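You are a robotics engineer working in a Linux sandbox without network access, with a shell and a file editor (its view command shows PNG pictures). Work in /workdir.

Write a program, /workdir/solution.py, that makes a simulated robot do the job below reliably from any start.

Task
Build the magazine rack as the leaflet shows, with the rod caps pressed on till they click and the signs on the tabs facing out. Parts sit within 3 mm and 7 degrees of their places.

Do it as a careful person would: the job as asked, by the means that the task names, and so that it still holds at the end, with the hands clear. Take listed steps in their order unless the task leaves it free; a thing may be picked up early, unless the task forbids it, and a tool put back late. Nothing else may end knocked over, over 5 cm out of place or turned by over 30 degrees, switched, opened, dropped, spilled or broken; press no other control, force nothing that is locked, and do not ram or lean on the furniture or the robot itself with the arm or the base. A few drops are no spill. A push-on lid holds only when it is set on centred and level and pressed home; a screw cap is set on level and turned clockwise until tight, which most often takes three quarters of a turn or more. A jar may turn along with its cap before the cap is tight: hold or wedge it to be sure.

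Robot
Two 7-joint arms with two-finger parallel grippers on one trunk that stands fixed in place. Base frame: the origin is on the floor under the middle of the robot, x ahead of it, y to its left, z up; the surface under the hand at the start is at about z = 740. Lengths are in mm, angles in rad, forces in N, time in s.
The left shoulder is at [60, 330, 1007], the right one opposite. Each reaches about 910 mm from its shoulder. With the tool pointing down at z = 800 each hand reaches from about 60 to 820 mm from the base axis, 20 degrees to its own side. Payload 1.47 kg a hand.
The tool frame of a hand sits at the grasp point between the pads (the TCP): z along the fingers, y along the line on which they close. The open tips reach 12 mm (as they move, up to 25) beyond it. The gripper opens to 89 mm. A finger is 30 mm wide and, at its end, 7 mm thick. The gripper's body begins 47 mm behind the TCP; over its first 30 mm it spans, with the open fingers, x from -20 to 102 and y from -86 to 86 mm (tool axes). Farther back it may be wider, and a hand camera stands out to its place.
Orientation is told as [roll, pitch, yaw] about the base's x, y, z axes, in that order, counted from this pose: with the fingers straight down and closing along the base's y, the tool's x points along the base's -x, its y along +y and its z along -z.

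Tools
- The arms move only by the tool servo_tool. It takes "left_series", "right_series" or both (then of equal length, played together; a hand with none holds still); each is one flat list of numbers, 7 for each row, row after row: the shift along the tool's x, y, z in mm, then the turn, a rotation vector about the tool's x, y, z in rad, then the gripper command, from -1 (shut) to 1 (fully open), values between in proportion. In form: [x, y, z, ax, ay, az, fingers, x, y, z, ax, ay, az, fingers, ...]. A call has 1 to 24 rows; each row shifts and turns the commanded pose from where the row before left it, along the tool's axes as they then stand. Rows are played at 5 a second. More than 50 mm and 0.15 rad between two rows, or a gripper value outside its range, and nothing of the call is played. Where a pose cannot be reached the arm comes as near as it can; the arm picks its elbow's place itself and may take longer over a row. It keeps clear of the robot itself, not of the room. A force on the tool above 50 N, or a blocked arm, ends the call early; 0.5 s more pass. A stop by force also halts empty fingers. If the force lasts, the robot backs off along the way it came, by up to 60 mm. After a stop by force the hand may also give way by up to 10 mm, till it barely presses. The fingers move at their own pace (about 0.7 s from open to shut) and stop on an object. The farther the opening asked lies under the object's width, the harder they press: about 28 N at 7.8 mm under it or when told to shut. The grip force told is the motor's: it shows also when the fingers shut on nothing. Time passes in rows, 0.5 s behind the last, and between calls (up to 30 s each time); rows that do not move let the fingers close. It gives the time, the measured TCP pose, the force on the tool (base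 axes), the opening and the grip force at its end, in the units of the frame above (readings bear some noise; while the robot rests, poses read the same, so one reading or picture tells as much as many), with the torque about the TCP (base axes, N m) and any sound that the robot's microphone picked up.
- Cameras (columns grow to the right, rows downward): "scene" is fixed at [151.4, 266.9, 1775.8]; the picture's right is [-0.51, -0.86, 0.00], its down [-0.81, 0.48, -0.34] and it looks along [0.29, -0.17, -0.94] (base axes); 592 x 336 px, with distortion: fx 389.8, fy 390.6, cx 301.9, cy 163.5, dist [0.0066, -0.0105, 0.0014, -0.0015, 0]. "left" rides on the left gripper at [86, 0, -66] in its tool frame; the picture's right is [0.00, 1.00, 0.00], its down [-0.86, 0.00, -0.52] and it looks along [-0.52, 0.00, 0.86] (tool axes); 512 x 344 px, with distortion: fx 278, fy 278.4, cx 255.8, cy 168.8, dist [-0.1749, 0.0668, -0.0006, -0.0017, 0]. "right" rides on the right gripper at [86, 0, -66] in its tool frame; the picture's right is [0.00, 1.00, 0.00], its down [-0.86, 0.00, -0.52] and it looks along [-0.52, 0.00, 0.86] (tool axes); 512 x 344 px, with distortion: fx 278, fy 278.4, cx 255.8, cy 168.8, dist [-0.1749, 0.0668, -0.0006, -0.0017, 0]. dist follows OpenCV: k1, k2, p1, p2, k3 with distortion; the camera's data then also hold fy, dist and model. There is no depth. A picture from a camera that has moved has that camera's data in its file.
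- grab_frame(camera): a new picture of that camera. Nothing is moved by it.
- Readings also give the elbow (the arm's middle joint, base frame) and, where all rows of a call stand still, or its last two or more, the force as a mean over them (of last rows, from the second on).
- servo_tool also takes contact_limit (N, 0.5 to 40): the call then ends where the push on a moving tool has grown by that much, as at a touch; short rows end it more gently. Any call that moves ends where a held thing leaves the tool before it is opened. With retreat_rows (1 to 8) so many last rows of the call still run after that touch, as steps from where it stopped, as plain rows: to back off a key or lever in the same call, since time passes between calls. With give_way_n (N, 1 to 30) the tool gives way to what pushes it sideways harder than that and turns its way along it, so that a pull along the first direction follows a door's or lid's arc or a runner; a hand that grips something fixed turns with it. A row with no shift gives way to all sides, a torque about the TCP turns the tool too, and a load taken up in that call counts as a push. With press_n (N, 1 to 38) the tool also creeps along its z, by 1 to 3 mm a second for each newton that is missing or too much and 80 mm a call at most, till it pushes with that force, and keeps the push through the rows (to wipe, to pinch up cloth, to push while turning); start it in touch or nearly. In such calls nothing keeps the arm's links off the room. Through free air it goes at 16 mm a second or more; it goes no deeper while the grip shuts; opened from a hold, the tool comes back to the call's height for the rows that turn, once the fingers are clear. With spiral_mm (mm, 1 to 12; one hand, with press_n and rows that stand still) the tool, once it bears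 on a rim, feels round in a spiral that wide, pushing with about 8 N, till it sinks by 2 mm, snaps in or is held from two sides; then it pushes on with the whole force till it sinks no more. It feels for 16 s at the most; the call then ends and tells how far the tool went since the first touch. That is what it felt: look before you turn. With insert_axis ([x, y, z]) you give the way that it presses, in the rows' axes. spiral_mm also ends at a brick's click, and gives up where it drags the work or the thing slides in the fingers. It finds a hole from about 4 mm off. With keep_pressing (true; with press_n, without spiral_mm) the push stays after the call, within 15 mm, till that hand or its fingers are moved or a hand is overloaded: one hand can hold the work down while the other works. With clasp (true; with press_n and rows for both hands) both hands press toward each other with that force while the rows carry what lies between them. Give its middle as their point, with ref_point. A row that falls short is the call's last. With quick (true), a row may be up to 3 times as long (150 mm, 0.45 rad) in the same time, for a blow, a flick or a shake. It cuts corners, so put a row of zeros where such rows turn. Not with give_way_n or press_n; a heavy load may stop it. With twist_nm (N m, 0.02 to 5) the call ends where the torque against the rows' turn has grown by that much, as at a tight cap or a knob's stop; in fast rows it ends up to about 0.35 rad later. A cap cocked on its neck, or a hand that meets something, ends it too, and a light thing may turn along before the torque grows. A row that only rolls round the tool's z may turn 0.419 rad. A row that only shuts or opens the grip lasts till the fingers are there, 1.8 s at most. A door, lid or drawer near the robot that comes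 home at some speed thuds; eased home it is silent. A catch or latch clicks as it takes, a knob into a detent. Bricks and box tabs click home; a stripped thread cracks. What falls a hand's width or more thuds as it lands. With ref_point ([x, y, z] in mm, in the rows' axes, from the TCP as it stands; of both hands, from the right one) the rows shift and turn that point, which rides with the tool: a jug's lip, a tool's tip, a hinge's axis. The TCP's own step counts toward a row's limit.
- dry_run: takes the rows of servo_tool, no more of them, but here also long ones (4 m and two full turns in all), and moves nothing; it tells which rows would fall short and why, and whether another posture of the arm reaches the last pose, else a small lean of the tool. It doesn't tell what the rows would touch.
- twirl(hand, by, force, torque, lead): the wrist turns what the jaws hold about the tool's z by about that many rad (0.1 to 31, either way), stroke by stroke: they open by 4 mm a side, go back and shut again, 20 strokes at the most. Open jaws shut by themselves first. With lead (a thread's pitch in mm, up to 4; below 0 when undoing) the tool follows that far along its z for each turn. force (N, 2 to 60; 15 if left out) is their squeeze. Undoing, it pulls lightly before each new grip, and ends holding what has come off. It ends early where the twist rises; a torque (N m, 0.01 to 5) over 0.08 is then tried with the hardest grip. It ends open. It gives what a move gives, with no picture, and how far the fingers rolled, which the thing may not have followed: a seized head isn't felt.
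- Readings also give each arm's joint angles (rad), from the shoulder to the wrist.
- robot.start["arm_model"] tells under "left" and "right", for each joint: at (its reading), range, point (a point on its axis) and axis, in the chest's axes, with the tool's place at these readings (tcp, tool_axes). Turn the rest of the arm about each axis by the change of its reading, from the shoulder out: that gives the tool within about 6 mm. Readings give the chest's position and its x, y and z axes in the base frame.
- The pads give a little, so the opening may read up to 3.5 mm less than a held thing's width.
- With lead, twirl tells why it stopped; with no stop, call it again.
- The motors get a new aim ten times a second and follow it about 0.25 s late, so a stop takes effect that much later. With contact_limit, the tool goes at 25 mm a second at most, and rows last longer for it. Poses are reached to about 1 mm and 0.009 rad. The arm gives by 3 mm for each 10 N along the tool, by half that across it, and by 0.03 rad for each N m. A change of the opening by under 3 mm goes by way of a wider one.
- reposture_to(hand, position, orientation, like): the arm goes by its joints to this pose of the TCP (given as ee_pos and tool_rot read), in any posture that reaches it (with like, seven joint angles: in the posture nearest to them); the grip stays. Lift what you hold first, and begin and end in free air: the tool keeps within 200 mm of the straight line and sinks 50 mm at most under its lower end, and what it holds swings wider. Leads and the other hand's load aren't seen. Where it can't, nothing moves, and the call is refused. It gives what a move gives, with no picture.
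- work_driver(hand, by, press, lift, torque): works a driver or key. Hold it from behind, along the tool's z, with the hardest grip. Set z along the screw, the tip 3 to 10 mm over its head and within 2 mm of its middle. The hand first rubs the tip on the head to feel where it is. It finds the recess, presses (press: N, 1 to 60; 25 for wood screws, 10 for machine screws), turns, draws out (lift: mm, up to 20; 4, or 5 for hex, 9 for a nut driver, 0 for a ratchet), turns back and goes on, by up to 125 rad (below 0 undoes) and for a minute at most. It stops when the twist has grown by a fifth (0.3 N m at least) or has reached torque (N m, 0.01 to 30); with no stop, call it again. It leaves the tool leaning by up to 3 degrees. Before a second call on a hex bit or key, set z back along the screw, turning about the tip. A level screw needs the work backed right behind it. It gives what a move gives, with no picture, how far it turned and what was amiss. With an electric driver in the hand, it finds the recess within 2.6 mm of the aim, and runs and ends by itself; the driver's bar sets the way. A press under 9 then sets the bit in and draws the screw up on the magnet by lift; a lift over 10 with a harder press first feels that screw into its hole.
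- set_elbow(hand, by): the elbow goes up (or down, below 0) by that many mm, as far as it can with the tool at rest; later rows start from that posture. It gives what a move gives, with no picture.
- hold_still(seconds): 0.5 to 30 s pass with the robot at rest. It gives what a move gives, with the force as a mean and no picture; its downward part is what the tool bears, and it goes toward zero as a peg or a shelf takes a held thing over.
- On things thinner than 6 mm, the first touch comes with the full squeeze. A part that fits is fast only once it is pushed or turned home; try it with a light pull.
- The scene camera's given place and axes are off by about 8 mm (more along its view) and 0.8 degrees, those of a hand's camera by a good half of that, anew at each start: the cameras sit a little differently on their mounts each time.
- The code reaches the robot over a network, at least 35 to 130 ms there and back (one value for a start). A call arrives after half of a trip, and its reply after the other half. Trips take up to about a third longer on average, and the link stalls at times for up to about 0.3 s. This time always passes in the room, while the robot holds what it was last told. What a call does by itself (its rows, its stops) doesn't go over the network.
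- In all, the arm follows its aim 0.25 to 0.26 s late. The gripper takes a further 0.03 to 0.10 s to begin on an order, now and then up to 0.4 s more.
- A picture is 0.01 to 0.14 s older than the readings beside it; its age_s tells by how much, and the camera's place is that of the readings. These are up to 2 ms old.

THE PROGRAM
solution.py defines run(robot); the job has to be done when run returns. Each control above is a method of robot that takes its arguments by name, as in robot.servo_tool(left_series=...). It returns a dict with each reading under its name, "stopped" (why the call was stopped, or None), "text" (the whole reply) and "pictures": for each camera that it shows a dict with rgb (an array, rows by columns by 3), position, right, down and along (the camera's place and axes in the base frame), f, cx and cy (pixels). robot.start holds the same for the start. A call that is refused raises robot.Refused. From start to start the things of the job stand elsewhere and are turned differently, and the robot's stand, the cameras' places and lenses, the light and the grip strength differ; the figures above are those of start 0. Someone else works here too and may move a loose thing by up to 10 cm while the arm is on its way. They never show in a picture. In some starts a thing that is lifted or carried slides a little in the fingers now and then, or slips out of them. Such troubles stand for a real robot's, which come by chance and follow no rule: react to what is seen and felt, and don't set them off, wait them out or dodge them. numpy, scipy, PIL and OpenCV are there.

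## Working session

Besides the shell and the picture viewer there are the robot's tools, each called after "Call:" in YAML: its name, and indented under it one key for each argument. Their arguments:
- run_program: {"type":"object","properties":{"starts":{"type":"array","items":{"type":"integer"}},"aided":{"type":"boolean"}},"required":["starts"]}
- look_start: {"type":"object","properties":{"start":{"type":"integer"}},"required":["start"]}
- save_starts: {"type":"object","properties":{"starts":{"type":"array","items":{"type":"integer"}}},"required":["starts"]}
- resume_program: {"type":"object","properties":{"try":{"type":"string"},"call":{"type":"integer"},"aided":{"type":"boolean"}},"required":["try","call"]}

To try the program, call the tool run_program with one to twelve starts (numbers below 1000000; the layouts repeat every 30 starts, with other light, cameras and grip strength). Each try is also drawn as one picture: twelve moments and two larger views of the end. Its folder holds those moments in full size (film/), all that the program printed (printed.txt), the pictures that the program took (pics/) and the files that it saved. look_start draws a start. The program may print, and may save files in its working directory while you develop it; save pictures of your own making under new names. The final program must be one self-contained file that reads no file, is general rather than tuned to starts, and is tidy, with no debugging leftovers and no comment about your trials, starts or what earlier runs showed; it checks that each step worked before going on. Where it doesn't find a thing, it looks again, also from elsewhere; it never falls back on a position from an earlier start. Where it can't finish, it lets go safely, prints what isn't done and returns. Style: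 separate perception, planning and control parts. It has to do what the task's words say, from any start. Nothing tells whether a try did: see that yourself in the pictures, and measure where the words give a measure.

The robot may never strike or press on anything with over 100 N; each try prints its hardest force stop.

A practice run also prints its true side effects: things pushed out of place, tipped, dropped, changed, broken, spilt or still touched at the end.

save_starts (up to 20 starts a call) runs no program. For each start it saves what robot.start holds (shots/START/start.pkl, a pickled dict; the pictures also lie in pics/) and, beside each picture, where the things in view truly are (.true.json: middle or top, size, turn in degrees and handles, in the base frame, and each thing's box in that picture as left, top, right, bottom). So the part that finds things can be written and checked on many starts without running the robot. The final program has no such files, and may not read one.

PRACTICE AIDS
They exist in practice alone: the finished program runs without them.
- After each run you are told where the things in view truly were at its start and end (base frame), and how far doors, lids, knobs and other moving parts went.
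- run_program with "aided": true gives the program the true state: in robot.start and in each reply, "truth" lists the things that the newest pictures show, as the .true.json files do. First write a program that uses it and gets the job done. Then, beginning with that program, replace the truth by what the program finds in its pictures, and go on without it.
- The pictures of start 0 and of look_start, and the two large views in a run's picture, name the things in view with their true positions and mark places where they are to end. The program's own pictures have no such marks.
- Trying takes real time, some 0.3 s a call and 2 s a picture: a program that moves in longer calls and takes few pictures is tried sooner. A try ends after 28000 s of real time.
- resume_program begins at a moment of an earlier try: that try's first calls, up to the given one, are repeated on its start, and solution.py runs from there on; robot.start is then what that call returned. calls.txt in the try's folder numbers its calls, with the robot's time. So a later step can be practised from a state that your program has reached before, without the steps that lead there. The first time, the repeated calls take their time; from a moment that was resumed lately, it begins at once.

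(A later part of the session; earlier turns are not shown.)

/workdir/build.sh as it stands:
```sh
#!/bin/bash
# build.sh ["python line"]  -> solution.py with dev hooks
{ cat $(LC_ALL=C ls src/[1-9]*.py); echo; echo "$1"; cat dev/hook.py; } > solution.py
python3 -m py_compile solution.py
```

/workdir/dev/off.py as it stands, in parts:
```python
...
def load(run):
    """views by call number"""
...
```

Call:
resume_program:
  try: "036_start41"
  call: 222

```text
start 41: the program ran to its end; ended at 562 s after 107 calls; force stops 0; side effects: none; picture: runs/042_start41/film.png
truly, at the start (base frame, mm): end board middle [465.0, 467.0, 829.0], turned -90.0 degrees; divider middle [465.0, 515.0, 811.0], turned -90.0 degrees; divider middle [465.0, 419.0, 811.0], turned -90.0 degrees; divider middle [465.0, 323.0, 811.0], turned -90.0 degrees; end board middle [465.0, 371.0, 829.0], turned -90.0 degrees; tie rod middle [516.0, -105.0, 767.0], turned 0.0 degrees; tie rod middle [586.0, -105.0, 767.0], turned 0.0 degrees; season tab middle [355.0, -131.0, 769.0], turned -90.0 degrees; season tab middle [355.0, -5.0, 769.0], turned -90.0 degrees; season tab middle [355.0, -194.0, 769.0], turned -90.0 degrees; season tab middle [355.0, -68.0, 769.0], turned -90.0 degrees; rod cap middle [440.0, -59.0, 760.0], turned -90.0 degrees; rod cap middle [440.0, -139.0, 760.0], turned -90.0 degrees; rack base middle [465.0, 160.0, 759.0], turned -90.0 degrees; rack project board middle [465.0, 160.0, 754.0], turned -90.0 degrees; rack leaflet middle [802.0, 110.0, 873.0], turned -102.0 degrees
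truly, at the end (base frame, mm): end board middle [476.0, 244.0, 839.0], turned -90.0 degrees; divider middle [476.0, 118.0, 821.0], turned -90.0 degrees; divider middle [476.0, 198.0, 822.0], turned -90.0 degrees; divider middle [476.0, 160.0, 821.0], turned -90.0 degrees; end board middle [476.0, 70.0, 839.0], turned -90.0 degrees; tie rod middle [515.0, -105.0, 767.0], turned 0.0 degrees; tie rod middle [585.0, -105.0, 767.0], turned 0.0 degrees; season tab middle [355.0, -131.0, 769.0], turned -90.0 degrees; season tab middle [355.0, -5.0, 769.0], turned -90.0 degrees; season tab middle [355.0, -194.0, 769.0], turned -90.0 degrees; season tab middle [355.0, -68.0, 769.0], turned -90.0 degrees; rod cap middle [440.0, -59.0, 760.0], turned -90.0 degrees; rod cap middle [440.0, -139.0, 760.0], turned -90.0 degrees; rack base middle [465.0, 160.0, 759.0], turned -90.0 degrees; rack project board middle [465.0, 160.0, 754.0], turned -90.0 degrees; rack leaflet middle [802.0, 110.0, 873.0], turned -102.0 degrees
Looking again, since resumed.
The rack is built.
```

```bash
cd /workdir; cat > dev/k.sh <<'E'
for r in "$@"; do echo "## $r"; grep -v -e fork -e cand -e 'stray ' -e option -e carried -e '\] base' -e peck -e '\] wall' -e '\] level' -e 'survey base' -e '\] close' -e '\] grip' -e 'cal ' -e reversal runs/$r/notes.txt | cut -c1-${W:-180}; done
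E
chmod +x dev/k.sh; dev/k.sh 042_start41; ./build.sh "import warnings; warnings.filterwarnings('ignore','Gimbal'); FROM=('036_start43',42,'divider 1',1); ONLY=('base','divider 1')"; echo ok
```

```text
## 042_start41
[222] ===== end board 2
[222] Looking again, since resumed
[261] strays [('end board', [7.17, 201.26, 15.41, 81.22, 0.05, 0.03])]
[265] pick right after 2 grasp [-139.    0.   72.    0.  -65.    0.] open 41 axis [ 0.71  0.24 -0.66] at [-125.  136.   39.]
[271] pick in False [ 0.53 -0.22  0.57  0.02  0.1   0.12] [-0.7, -0.3, -0.3]
[274] pick shut 15.2 [-1.2, -0.8, 2.0]
[279] hoisted 9.3 6.0 [-0.8, 0.0, -1.7] [0.04, 0.14, -0.03]
[283] pick lifted 30 False 6.4 [0.0, -0.8, -2.3] [0.05, 0.14, -0.03]
[285] handover right 0 [  0.    0.  167.5   0.    0.  180. ] [ 400.   -122.22 1122.12    0.    -32.5    90.  ] [ 400.     41.23 1136.77    0.    -32.5   -90.  ]
[290] held [ -3.45  -0.03 -31.16  -0.27  13.66   0.05] 0.87
[290] turned too far
[293] handover right 0 [  0.    0.  167.5   0.    0.  180. ] [ 400.07 -129.27 1150.32    0.23  -39.33   89.64] [ 399.93   48.28 1136.31    0.01  -39.33  -90.01]
[297] held [-0.9   0.11 -0.21  0.08  0.06  0.15] 0.82
[303] taken False [ 0.86 -0.4  -0.1  -0.02 -0.01 -0.13] 5.8 [0.1, -0.1, -0.1] [-0.02, 0.04, 0.03]
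[311] held [-0.18 -0.08 -0.17  0.25 -0.11  0.03] 0.82
[322] seated [ -0.63   0.88 -10.24   0.02  -0.23   0.04] [1.4, 0.6, 0.3] [-0.09, -0.02, -0.06]
ok
```

Call:
resume_program:
  try: "036_start43"
  call: 42

```text
start 43: the program ran to its end; ended at 841 s after 438 calls; force stops 0; side effects: none; picture: runs/043_start43/film.png
truly, at the start (base frame, mm): end board middle [415.0, 467.0, 829.0], turned -90.0 degrees; divider middle [415.0, 515.0, 811.0], turned -90.0 degrees; divider middle [415.0, 419.0, 811.0], turned -90.0 degrees; divider middle [415.0, 323.0, 811.0], turned -90.0 degrees; end board middle [415.0, 371.0, 829.0], turned -90.0 degrees; tie rod middle [466.0, -105.0, 767.0], turned 0.0 degrees; tie rod middle [536.0, -105.0, 767.0], turned 0.0 degrees; season tab middle [305.0, -131.0, 769.0], turned -90.0 degrees; season tab middle [305.0, -5.0, 769.0], turned -90.0 degrees; season tab middle [305.0, -194.0, 769.0], turned -90.0 degrees; season tab middle [305.0, -68.0, 769.0], turned -90.0 degrees; rod cap middle [390.0, -59.0, 760.0], turned -90.0 degrees; rod cap middle [390.0, -139.0, 760.0], turned -90.0 degrees; rack base middle [415.0, 160.0, 759.0], turned -90.0 degrees; rack project board middle [415.0, 160.0, 754.0], turned -90.0 degrees; rack leaflet middle [732.0, 131.0, 873.0], turned -94.0 degrees
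truly, at the end (base frame, mm): end board middle [405.0, 472.0, 829.0], turned -89.0 degrees; divider middle [405.0, 516.0, 811.0], turned -89.0 degrees; divider middle [367.0, 430.0, 801.0], turned -89.0 degrees; divider middle [404.0, 324.0, 811.0], turned -89.0 degrees; end board middle [419.0, 203.0, 839.0], turned -89.0 degrees; tie rod middle [463.0, -103.0, 767.0], turned 1.0 degrees; tie rod middle [533.0, -102.0, 767.0], turned 1.0 degrees; season tab middle [303.0, -132.0, 769.0], turned -89.0 degrees; season tab middle [301.0, -6.0, 769.0], turned -89.0 degrees; season tab middle [304.0, -195.0, 769.0], turned -89.0 degrees; season tab middle [302.0, -69.0, 769.0], turned -89.0 degrees; rod cap middle [386.0, -59.0, 760.0], turned -89.0 degrees; rod cap middle [388.0, -139.0, 760.0], turned -90.0 degrees; rack base middle [408.0, 161.0, 759.0], turned -89.0 degrees; rack project board middle [408.0, 161.0, 754.0], turned -89.0 degrees; rack leaflet middle [732.0, 131.0, 873.0], turned -94.0 degrees
Looking again, since resumed.
Looking again, since the divider has left the fingers.
The rack is built.
```

```bash
cd /workdir; dev/k.sh 043_start43; cat /tmp/ts_all.txt
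```

```text
## 043_start43
[42] ===== divider 1
[42] Looking again, since resumed
[83] strays [('divider', [1.6, 259.29, 15.17, 24.55, 0.07, 0.08])]
[143] pick left after 58 grasp [-139.    0.   32.    0.  -65.    0.] open 30 axis [ 0.71 -0.42 -0.56] at [-132.  260.   47.]
[148] pick in False [ 0.82  0.01  0.16 -0.04  0.16  0.07] [-0.8, 1.0, -0.4]
[151] pick shut 14.4 [0.3, 3.4, -0.4]
[152] pick lifted 30 False 11.3 [5.1, 1.4, -1.6] [0.05, -0.02, 0.32]
[153] pick lifted 45 False 7.5 [7.4, 1.6, -5.2] [0.04, 0.09, 0.21]
[155] handover left 0 [ -4.48   0.    -3.76 180.   -50.   180.  ] [ 400.    -12.67 1215.19   -0.     32.5    90.  ] [ 400.    -66.42 1084.54   -0.    -32.5    90.  ]
[158] Looking again, since the divider has left the fingers
[199]    lacking end board 1
[199] strays [('divider', [-46.41, 294.74, 2.8, 42.56, 0.08, 0.83])]
[201] pick left after 0 grasp [  0.   0. 130.   0.   0. 180.] open 40 axis [-0.    0.08 -1.  ] at [-45. 219. 100.]
[206] pick in True [  0.57   0.58 -13.83   0.03   0.12   0.23] [-0.9, -0.1, 0.4]
[209] pick shut 19.2 [0.6, -3.1, 1.5]
[210] pick lifted 30 False 14.8 [-0.9, 2.9, -2.2] [0.23, 0.03, 0.05]
[211] pick lifted 45 False 12.0 [-0.9, -0.6, -3.0] [0.01, 0.07, -0.01]
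[212] pick lifted 45 False 12.0 [-1.1, -0.4, -2.2] [-0.01, 0.07, -0.01]
[213] pick lifted 45 False 12.0 [-0.5, 0.0, -2.9] [0.0, 0.03, 0.01]
[254]    lacking divider 1
[254]    lacking end board 1
[254] strays [('divider', [-46.37, 239.38, 1.89, 29.89, 0.08, 0.77])]
[256] pick left after 0 grasp [  0.   0. 130.   0.   0. 180.] open 22 axis [-0.01  0.5  -0.87] at [-45. 174. 115.]
[258] pick blocked early [ 0.87 -5.46 -7.87  0.14  0.19 -0.1 ]
[296]    lacking divider 1
[296]    lacking end board 1
[296] strays [('divider', [-46.83, 246.52, 1.56, 32.1, 0.17, 0.83])]
[298] pick left after 0 grasp [  0.   0. 130.   0.   0. 180.] open 32 axis [-0.01  0.12 -0.99] at [-46. 185. 113.]
[303] pick in True [  1.87   1.01 -29.39   0.41   0.32   0.08] [-1.2, -2.4, 4.6]
[306] pick shut 32.7 [0.0, -0.6, 1.1]
[307] pick lifted 30 False 32.7 [-0.1, -0.2, 0.2] [0.0, 0.03, -0.02]
[308] pick lifted 45 False 32.7 [0.2, 0.4, -0.5] [0.03, -0.03, -0.02]
[309] pick lifted 45 False 32.7 [0.0, 0.1, 0.7] [0.03, 0.01, 0.0]
[310] pick lifted 45 False 32.7 [0.9, -0.1, -0.6] [0.0, -0.03, 0.0]
[351]    lacking divider 1
[351]    lacking end board 1
[351] strays [('divider', [-46.58, 246.38, 1.94, 32.42, 0.13, 0.85])]
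[353] pick left after 0 grasp [  0.   0. 130.   0.   0. 180.] open 40 axis [-0.  -0.1 -1. ] at [-45. 189. 111.]
[358] pick in True [ -1.    -0.64 -24.31  -0.09  -0.01  -0.15] [0.1, 1.6, 0.6]
[360] pick shut 0.2 [0.3, 0.9, 0.0]
[401]    lacking divider 1
[401]    lacking end board 1
[401] strays [('divider', [-46.59, 246.39, 1.66, 32.57, 0.24, 0.83])]
[403] pick left after 0 grasp [  0.   0. 130.   0.   0. 180.] open 26 axis [-0.01  0.7  -0.71] at [-45. 174. 109.]
[408] pick in True [  2.2   -0.37 -28.76  -0.4    0.36  -0.25] [1.8, -1.0, 2.0]
[411] pick shut 25.8 [-0.2, -6.3, 2.2]
[412] pick lifted 30 False 7.9 [-0.9, -1.3, -0.4] [-0.22, 0.02, 0.11]
[414] handover left 0 [-131.23    0.     67.9    -0.     65.    180.  ] [ 400.     41.31 1134.45    0.    -32.5   -90.  ] [ 400.   -120.38 1124.88    0.     32.5   -90.  ]
[418] held [  5.48  -5.31 -17.55   3.3   -0.1   -1.3 ] 0.43
[424] taken False [ 0.72 -0.38 -0.72  0.14 -0.06  0.01] 0.0 [0.4, -0.4, -0.4] [-0.02, -0.02, 0.0]
[429] handover left 0 [-131.23    0.     67.9    -0.     65.    180.  ] [ 397.14   43.9  1151.99    0.15  -32.57  -90.28] [ 402.86 -122.98 1124.71   -2.32   32.5   -94.32]
[433] held [25.05 -0.98 -0.52 -5.51 -0.12 -0.5 ] 0.61
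[439] taken False [-0.13  1.06  0.42  0.11  0.07  0.1 ] 6.3 [0.9, -0.3, 1.7] [-0.11, 0.16, 0.03]
[444] handover right 0 [  0.    0.  132.5   0.    0.  180. ] [ 400.39 -112.17 1124.57   -0.09   32.54  -90.17] [ 399.61   33.09 1108.87    0.08  -32.54  -90.14]
[448] held [ 0.51  0.72  2.01  2.76 -0.1  -0.34] 0.72
[454] taken False [-0.93 -1.28  1.57 -0.71  0.06 -0.  ] 5.9 [-2.0, -0.3, -0.5] [0.05, -0.37, 0.13]
[462] held [-0.32 -0.05  0.52 -0.11  1.4   0.02] 0.62
[473] seated [-0.02 -0.63 -8.84 -0.12 -0.28  0.01] [0.5, -0.3, 0.9] [0.02, -0.09, 0.01]
031_start0_50 divider 1 31s lack 0 div[12, 38, 21, -81, 0, 0]
031_start10_157 end board 2 30s lack 0 end[13, 73, 20, 0, 0, 0]
031_start1_74 divider 2 32s lack 0 div[12, 0, 10, 4, 0, 0]
031_start2_158 end board 2 32s lack 0 end[12, 86, 19, 22, 0, 0]
031_start3_126 end board 1 141s lack 3 end[10, -91, 37, 91, 4, 2] rod[50, -350, 20, -15, 0, 0]
031_start4_43 divider 1 7s lack 0 
031_start6_74 divider 2 79s lack 0 div[6, 223, 15, -18, 0, 0] div[3, 254, 8, -4, 0, 0]
031_start7_72 divider 2 27s lack 0 div[12, 84, 10, 0, 0, 0]
032_start0_160 divider 2 32s lack 0 div[12, -1, 20, -22, 0, 0]
032_start0_208 divider 2 34s lack 0 div[12, -1, 20, -22, 0, 0]
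032_start0_78 divider 1 32s lack 0 div[17, 42, 15, 0, -2, 0]
032_start2_126 divider 2 3s lack 0 
032_start2_174 divider 2 33s lack 0 div[8, 171, 18, -20, 0, 0]
032_start2_222 divider 2 65s lack 1 div[12, 152, 18, -26, 0, 0]
032_start2_266 divider 2 60s lack 1 div[22, 141, 2, -30, 0, 0]
032_start2_307 divider 2 56s lack 1 div[30, 141, 2, -30, 0, 0]
032_start2_346 divider 2 58s lack 1 div[44, 141, 2, -30, 0, 0]
032_start2_384 divider 2 60s lack 1 div[53, 141, 2, -30, 0, 0]
032_start2_422 divider 2 59s lack 1 div[62, 140, 2, -31, 0, 0]
032_start2_78 divider 1 29s lack 0 div[12, 42, 10, -4, 0, 0]
032_start3_126 divider 2 28s lack 0 div[0, 167, 18, 81, 0, 0]
032_start3_164 divider 2 30s lack 0 div[22, 172, 19, 87, 0, 1]
032_start3_260 divider 3 30s lack 0 div[16, -43, 15, 0, -2, 0]
032_start3_78 divider 1 32s lack 0 div[12, 42, 10, 0, 0, 0]
032_start6_135 divider 1 28s lack 0 div[-3, 146, 11, -18, 5, -17]
032_start6_172 divider 1 27s lack 0 div[5, 174, 11, -7, -5, -10]
032_start6_280 divider 3 27s lack 0 div[17, -43, 19, -21, 0, 0]
032_start6_323 divider 3 30s lack 0 div[17, -43, 20, -21, 0, 0]
032_start6_366 divider 3 28s lack 0 div[17, -43, 19, -21, 0, 0]
032_start6_409 divider 3 25s lack 0 div[17, -43, 20, -21, 0, 0]
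032_start6_452 divider 3 30s lack 0 div[17, -43, 20, -21, -1, 0]
032_start6_71 divider 1 28s lack 0 div[3, 163, 14, -24, 0, 0]
033_start0_220 green tab 10s lack 0 gre[-138, -78, 22, 0, 0, 90]
033_start0_316 pink tab 28s lack 0 pin[-134, 26, 18, -1, -23, 90]
033_start0_407 yellow tab 1s lack 0 
033_start0_466 yellow tab 12s lack 0 yel[-102, -351, 12, 105, -2, 90]
033_start0_518 yellow tab 10s lack 0 yel[-104, -336, 13, 105, -3, 92]
033_start0_570 yellow tab 12s lack 0 yel[-106, -325, 14, 106, -2, 92]
033_start0_622 yellow tab 13s lack 0 yel[-106, -307, 13, 106, -2, 89]
033_start2_228 green tab 1s lack 0 
033_start2_290 green tab 9s lack 0 gre[-133, 63, 10, -1, -1, 90]
033_start3_223 green tab 9s lack 0 gre[-134, 63, 18, 20, 0, 90]
033_start3_282 green tab 8s lack 0 gre[-90, -265, 3, 90, 0, 90]
033_start3_341 green tab 10s lack 0 gre[-92, -325, 3, 90, 0, 95]
033_start3_394 green tab 8s lack 0 gre[-93, -316, 3, 90, 0, 91]
033_start4_102 divider 2 22s lack 0 div[12, -24, 23, 90, 0, 0]
033_start4_128 divider 2 27s lack 0 div[12, -24, 23, 90, 0, 0]
033_start4_154 divider 2 26s lack 0 div[12, -24, 23, 90, 0, 0]
035_start29_172 end board 1 2s lack 0 
035_start29_231 end board 1 26s lack 0 end[1, 185, 0, 0, 0, 0]
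035_start29_286 end board 1 28s lack 0 end[0, 233, 0, 0, 0, 0]
035_start29_374 end board 2 24s lack 0 end[5, 305, 19, 90, 0, 0]
035_start29_439 end board 2 22s lack 0 end[5, 391, 20, 91, 0, 0]
035_start29_489 end board 2 18s lack 0 end[7, 400, 19, 91, 0, 0]
035_start29_536 end board 2 19s lack 0 end[3, 410, 19, 91, 0, 1]
035_start29_586 end board 2 24s lack 0 end[8, 341, 20, 90, 0, 0]
035_start29_655 end board 2 21s lack 0 end[12, 344, 20, 91, 0, -1]
035_start29_729 end board 2 27s lack 0 end[25, 349, 19, 91, 0, -1]
035_start29_792 end board 2 26s lack 0 end[25, 349, 20, 90, 0, -1]
035_start4_192 divider 2 26s lack 0 div[5, 228, 2, -40, 0, 0]
035_start4_229 divider 2 30s lack 0 div[5, 228, 2, -40, 0, 0]
035_start4_266 divider 2 28s lack 0 div[6, 228, 2, -40, 0, 0]
035_start4_85 divider 1 32s lack 0 div[12, 38, 22, -82, 0, 0]
035_start5_80 divider 1 2s lack 0 
035_start5_165 divider 2 42s lack 1 
035_start5_261 divider 3 50s lack 0 div[16, -42, 15, 0, -2, 0]
035_start5_320 divider 3 43s lack 0 div[24, -54, 33, 90, 4, -6]
035_start5_434 end board 1 177s lack 1 end[7, 159, 17, -68, 0, 0]
036_start41_175 end board 1 32s lack 0 end[9, 101, 21, 28, 0, 0]
036_start41_261 end board 2 31s lack 0 end[7, 201, 15, 81, 0, 0]
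036_start41_317 end board 2 33s lack 0 end[28, 201, 15, 81, 0, 0]
036_start43_1004 green tab 1s lack 0 
036_start43_185 divider 1 32s lack 0 div[2, 260, 15, 24, 0, 0]
036_start43_267 divider 1 31s lack 0 div[-1, 188, 2, 12, 0, 0]
036_start43_368 divider 1 33s lack 0 div[-2, 272, 11, 23, -4, -9]
036_start43_405 divider 1 31s lack 0 div[-2, 272, 11, 23, -4, -9]
036_start43_497 divider 1 34s lack 0 div[14, 33, 20, 0, 0, 0]
036_start43_615 divider 3 3s lack 0 
036_start43_83 divider 1 34s lack 0 div[2, 259, 15, 25, 0, 0]

real	20m13.578s
user	36m59.086s
sys	0m29.894s
```

View /workdir/runs/043_start43/film.png

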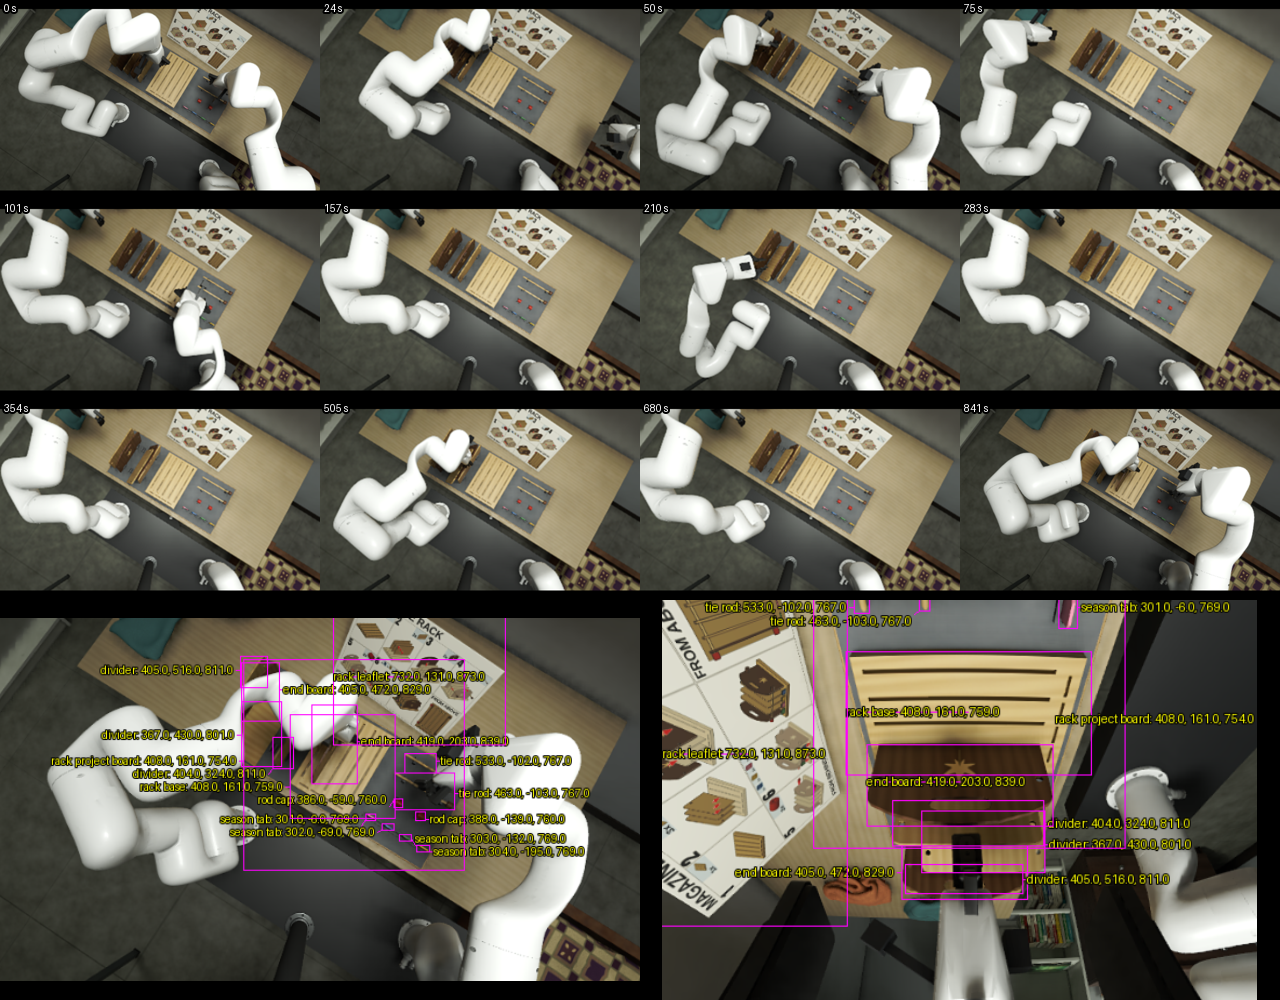

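```bash
cd /workdir; awk '$1>=302 && $1<=313' runs/043_start43/trace.txt | cut -c1-330; awk '$1>=147 && $1<=158' runs/043_start43/trace.txt | cut -c1-260
```

```text
302 servo  t486.3 l n1 [371.3, 337.9, 895.5] [  -6.3    0.3 -179.4] F[-2.1, -7.4, 16.1] T[-0.16, -0.02, 0.09] g37.9 e1293
303 servo {'contact_limit': 4} t487.3 l n15 [371.3, 340.3, 891.3] [  -7.5    0.1 -179.3] F[-1.2, -2.4, 4.6] T[-0.01, 0.03, -0.04] g36.1 e1295 stopped in row 2 (left hand): the force on the tool changed by as much as was asked; the commanded pose now lies on the row's line, as far along as the tool got
304 servo  t488.8 l n3 [370.0, 340.6, 892.0] [  -7.3    0.  -179.3] F[-0.1, 0.2, 1.1] T[0.0, -0.04, 0.0] g32.7 e1293 stopped in row 2 (left hand): the held thing left the tool; the commanded pose is now the measured one
305 servo  t494.8 l n3 [370.3, 340.8, 892.1] [  -7.2    0.  -179.2] F[0.0, -0.2, 0.4] T[0.01, -0.03, 0.0] g32.7 e1293
306 servo  t500.7 l n2 [370.3, 340.8, 892.1] [  -7.2    0.  -179.2] F[0.0, -0.6, 1.1] T[-0.04, -0.03, -0.01] g32.7 e1293
307 servo {'contact_limit': 15} t502.5 l n6 [370.0, 340.6, 922.6] [  -7.2    0.  -179.2] F[-0.1, -0.2, 0.2] T[0.0, 0.03, -0.02] g32.7 e1289
308 servo {'contact_limit': 15} t505.0 l n9 [372.0, 340.2, 967.6] [  -7.2    0.1 -179.2] F[0.2, 0.4, -0.5] T[0.03, -0.03, -0.02] g32.7 e1284
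309 servo {'contact_limit': 15} t507.4 l n9 [370.0, 338.9, 1013.3] [  -7.2    0.  -179.2] F[0.0, 0.1, 0.7] T[0.03, 0.01, 0.0] g32.7 e1279
310 servo {'contact_limit': 15} t509.8 l n9 [370.1, 338.9, 1057.7] [  -7.3    0.  -179.2] F[0.9, -0.1, -0.6] T[0.0, -0.03, 0.0] g32.7 e1279
311 servo {'contact_limit': 5} t518.4 l n24 [371.0, 345.4, 873.7] [  -7.2    0.  -179.2] F[0.0, 0.6, 1.7] T[-0.02, -0.01, 0.0] g32.7 e1297 stopped in row 24 (left hand): the force on the tool changed by as much as was asked; the commanded pose now lies on the row's line, as far along as the tool got
312 servo  t520.0 l n2 [371.7, 346.1, 877.6] [  -7.1    0.4 -179.4] F[-0.5, 4.0, 8.1] T[-0.16, -0.02, 0.02] g32.2 e1296
313 servo {'contact_limit': 10} t522.5 l n9 [370.2, 338.9, 918.0] [  -7.5    0.1 -179.5] F[0.9, 0.0, 0.5] T[0.01, -0.01, 0.02] g31.7 e1290
147 servo  t188.6 l n1 [266.1, 430.5, 810.7] [  8.9 -55.6 -41.4] F[-0.4, -0.2, -0.2] T[0.01, 0.0, -0.02] g29.7 e1272
148 servo {'contact_limit': 4} t192.2 l n13 [283.0, 420.2, 795.5] [  9.2 -55.3 -41.6] F[-0.8, 1.0, -0.4] T[-0.01, 0.04, -0.02] g29.7 e1236
149 servo  t193.6 l n3 [282.5, 422.1, 795.7] [  9.6 -55.3 -41.5] F[-2.0, 2.1, 0.6] T[0.08, -0.13, 0.14] g15.2 e1234
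150 servo  t195.1 l n3 [282.1, 423.1, 796.0] [ 10.3 -55.1 -41.6] F[-1.8, 4.2, 1.4] T[0.13, -0.11, 0.4] g14.4 e1236
151 servo  t196.1 l n2 [282.1, 423.2, 796.0] [  9.9 -55.3 -41.3] F[0.3, 3.4, -0.4] T[0.17, -0.05, 0.44] g14.4 e1234
152 servo {'contact_limit': 15} t198.6 l n6 [283.7, 419.7, 825.2] [  9.3 -55.4 -41.2] F[5.1, 1.4, -1.6] T[0.05, -0.02, 0.32] g11.3 e1140
153 servo {'contact_limit': 15} t201.1 l n9 [285.0, 417.3, 869.5] [  9.2 -55.3 -41.3] F[7.4, 1.6, -5.2] T[0.04, 0.09, 0.21] g7.5 e1068
154 dry_r  every row is in reach
155 dry_r  every row is in reach
156 servo  t205.6 l n24 [290.8, 388.2, 1025.9] [ 25.5 -48.5 -65. ] F[-0.5, -1.0, -0.3] T[0.02, 0.01, 0.04] g0.1 e990 stopped in row 10 (left hand): the held thing left the tool; the commanded pose is now the measured one
157 servo  t206.9 l n2 [290.7, 388.3, 1025.4] [ 25.6 -48.6 -64.9] F[0.3, -0.4, 0.1] T[-0.01, -0.01, 0.0] g29.8 e990
158 servo  t207.9 l n2 [290.6, 388.2, 1025.4] [ 25.6 -48.6 -64.9] F[0.5, 0.4, -1.1] T[-0.01, 0.0, -0.01] g29.8 e990
```

```bash
cd /workdir; python3 - <<'E'
import pickle
L=pickle.load(open('runs/043_start43/log.pk','rb'))
for i in range(302,316):
    n,k,r=L[i]
    if n=='servo_tool': print(i,r['left_finger_gap'],r['left_finger_force'],[round(x,2) for x in k.get('left_series',[0])[6::7]][:3],r['stopped'], r['text'].split('\n')[-1][:100])
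E
```

```text
302 37.9 5.8 [-0.28] None chest axes: [[1.0, 0.0, 0.0004], [0.0, 1.0, 0.0004], [-0.0004, -0.0004, 1.0]]
303 36.1 0.8 [-0.28, -0.28, -0.28] stopped in row 2 (left hand): the force on the tool changed by as much as was asked; the commanded pose now lies on the row's line, as far along as the tool got stopped in row 2 (left hand): the force on the tool changed by as much as was asked; the commanded p
304 32.7 17.9 [-0.78, -0.78, -0.78] stopped in row 2 (left hand): the held thing left the tool; the commanded pose is now the measured one stopped in row 2 (left hand): the held thing left the tool; the commanded pose is now the measured o
305 32.7 18.0 [-0.98, -0.98, -0.98] None chest axes: [[1.0, 0.0, 0.0], [0.0, 1.0, 0.0], [0.0, 0.0, 1.0]]
306 32.7 18.3 [-1.0, -1.0] None chest axes: [[1.0, 0.0, 0.0], [0.0, 1.0, 0.0], [0.0, 0.0, 1.0]]
307 32.7 17.7 [-1.0, -1.0, -1.0] None chest axes: [[1.0, 0.0, 0.0], [0.0, 1.0, 0.0], [0.0, 0.0, 1.0]]
308 32.7 18.2 [-1.0, -1.0, -1.0] None chest axes: [[1.0, 0.0, 0.0], [0.0, 1.0, 0.0], [0.0, 0.0, 1.0]]
309 32.7 17.5 [-1.0, -1.0, -1.0] None chest axes: [[1.0, 0.0, 0.0], [0.0, 1.0, 0.0], [0.0, 0.0, 1.0]]
310 32.7 17.4 [-1.0, -1.0, -1.0] None chest axes: [[1.0, 0.0, 0.0], [0.0, 1.0, 0.0], [0.0, 0.0, 1.0]]
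311 32.7 18.0 [-1.0, -1.0, -1.0] stopped in row 24 (left hand): the force on the tool changed by as much as was asked; the commanded pose now lies on the row's line, as far along as the tool got stopped in row 24 (left hand): the force on the tool changed by as much as was asked; the commanded 
312 32.2 0.1 [-0.28, -0.28] None chest axes: [[1.0, 0.0, 0.0001], [0.0, 1.0, 0.0], [-0.0001, 0.0, 1.0]]
313 31.7 0.1 [-0.28, -0.28, -0.28] None chest axes: [[1.0, 0.0, 0.0], [0.0, 1.0, 0.0], [0.0, 0.0, 1.0]]
314 31.7 0.1 [-0.28, -0.28, -0.28] None chest axes: [[1.0, 0.0001, 0.0], [-0.0001, 1.0, 0.0], [0.0, 0.0, 1.0]]
```

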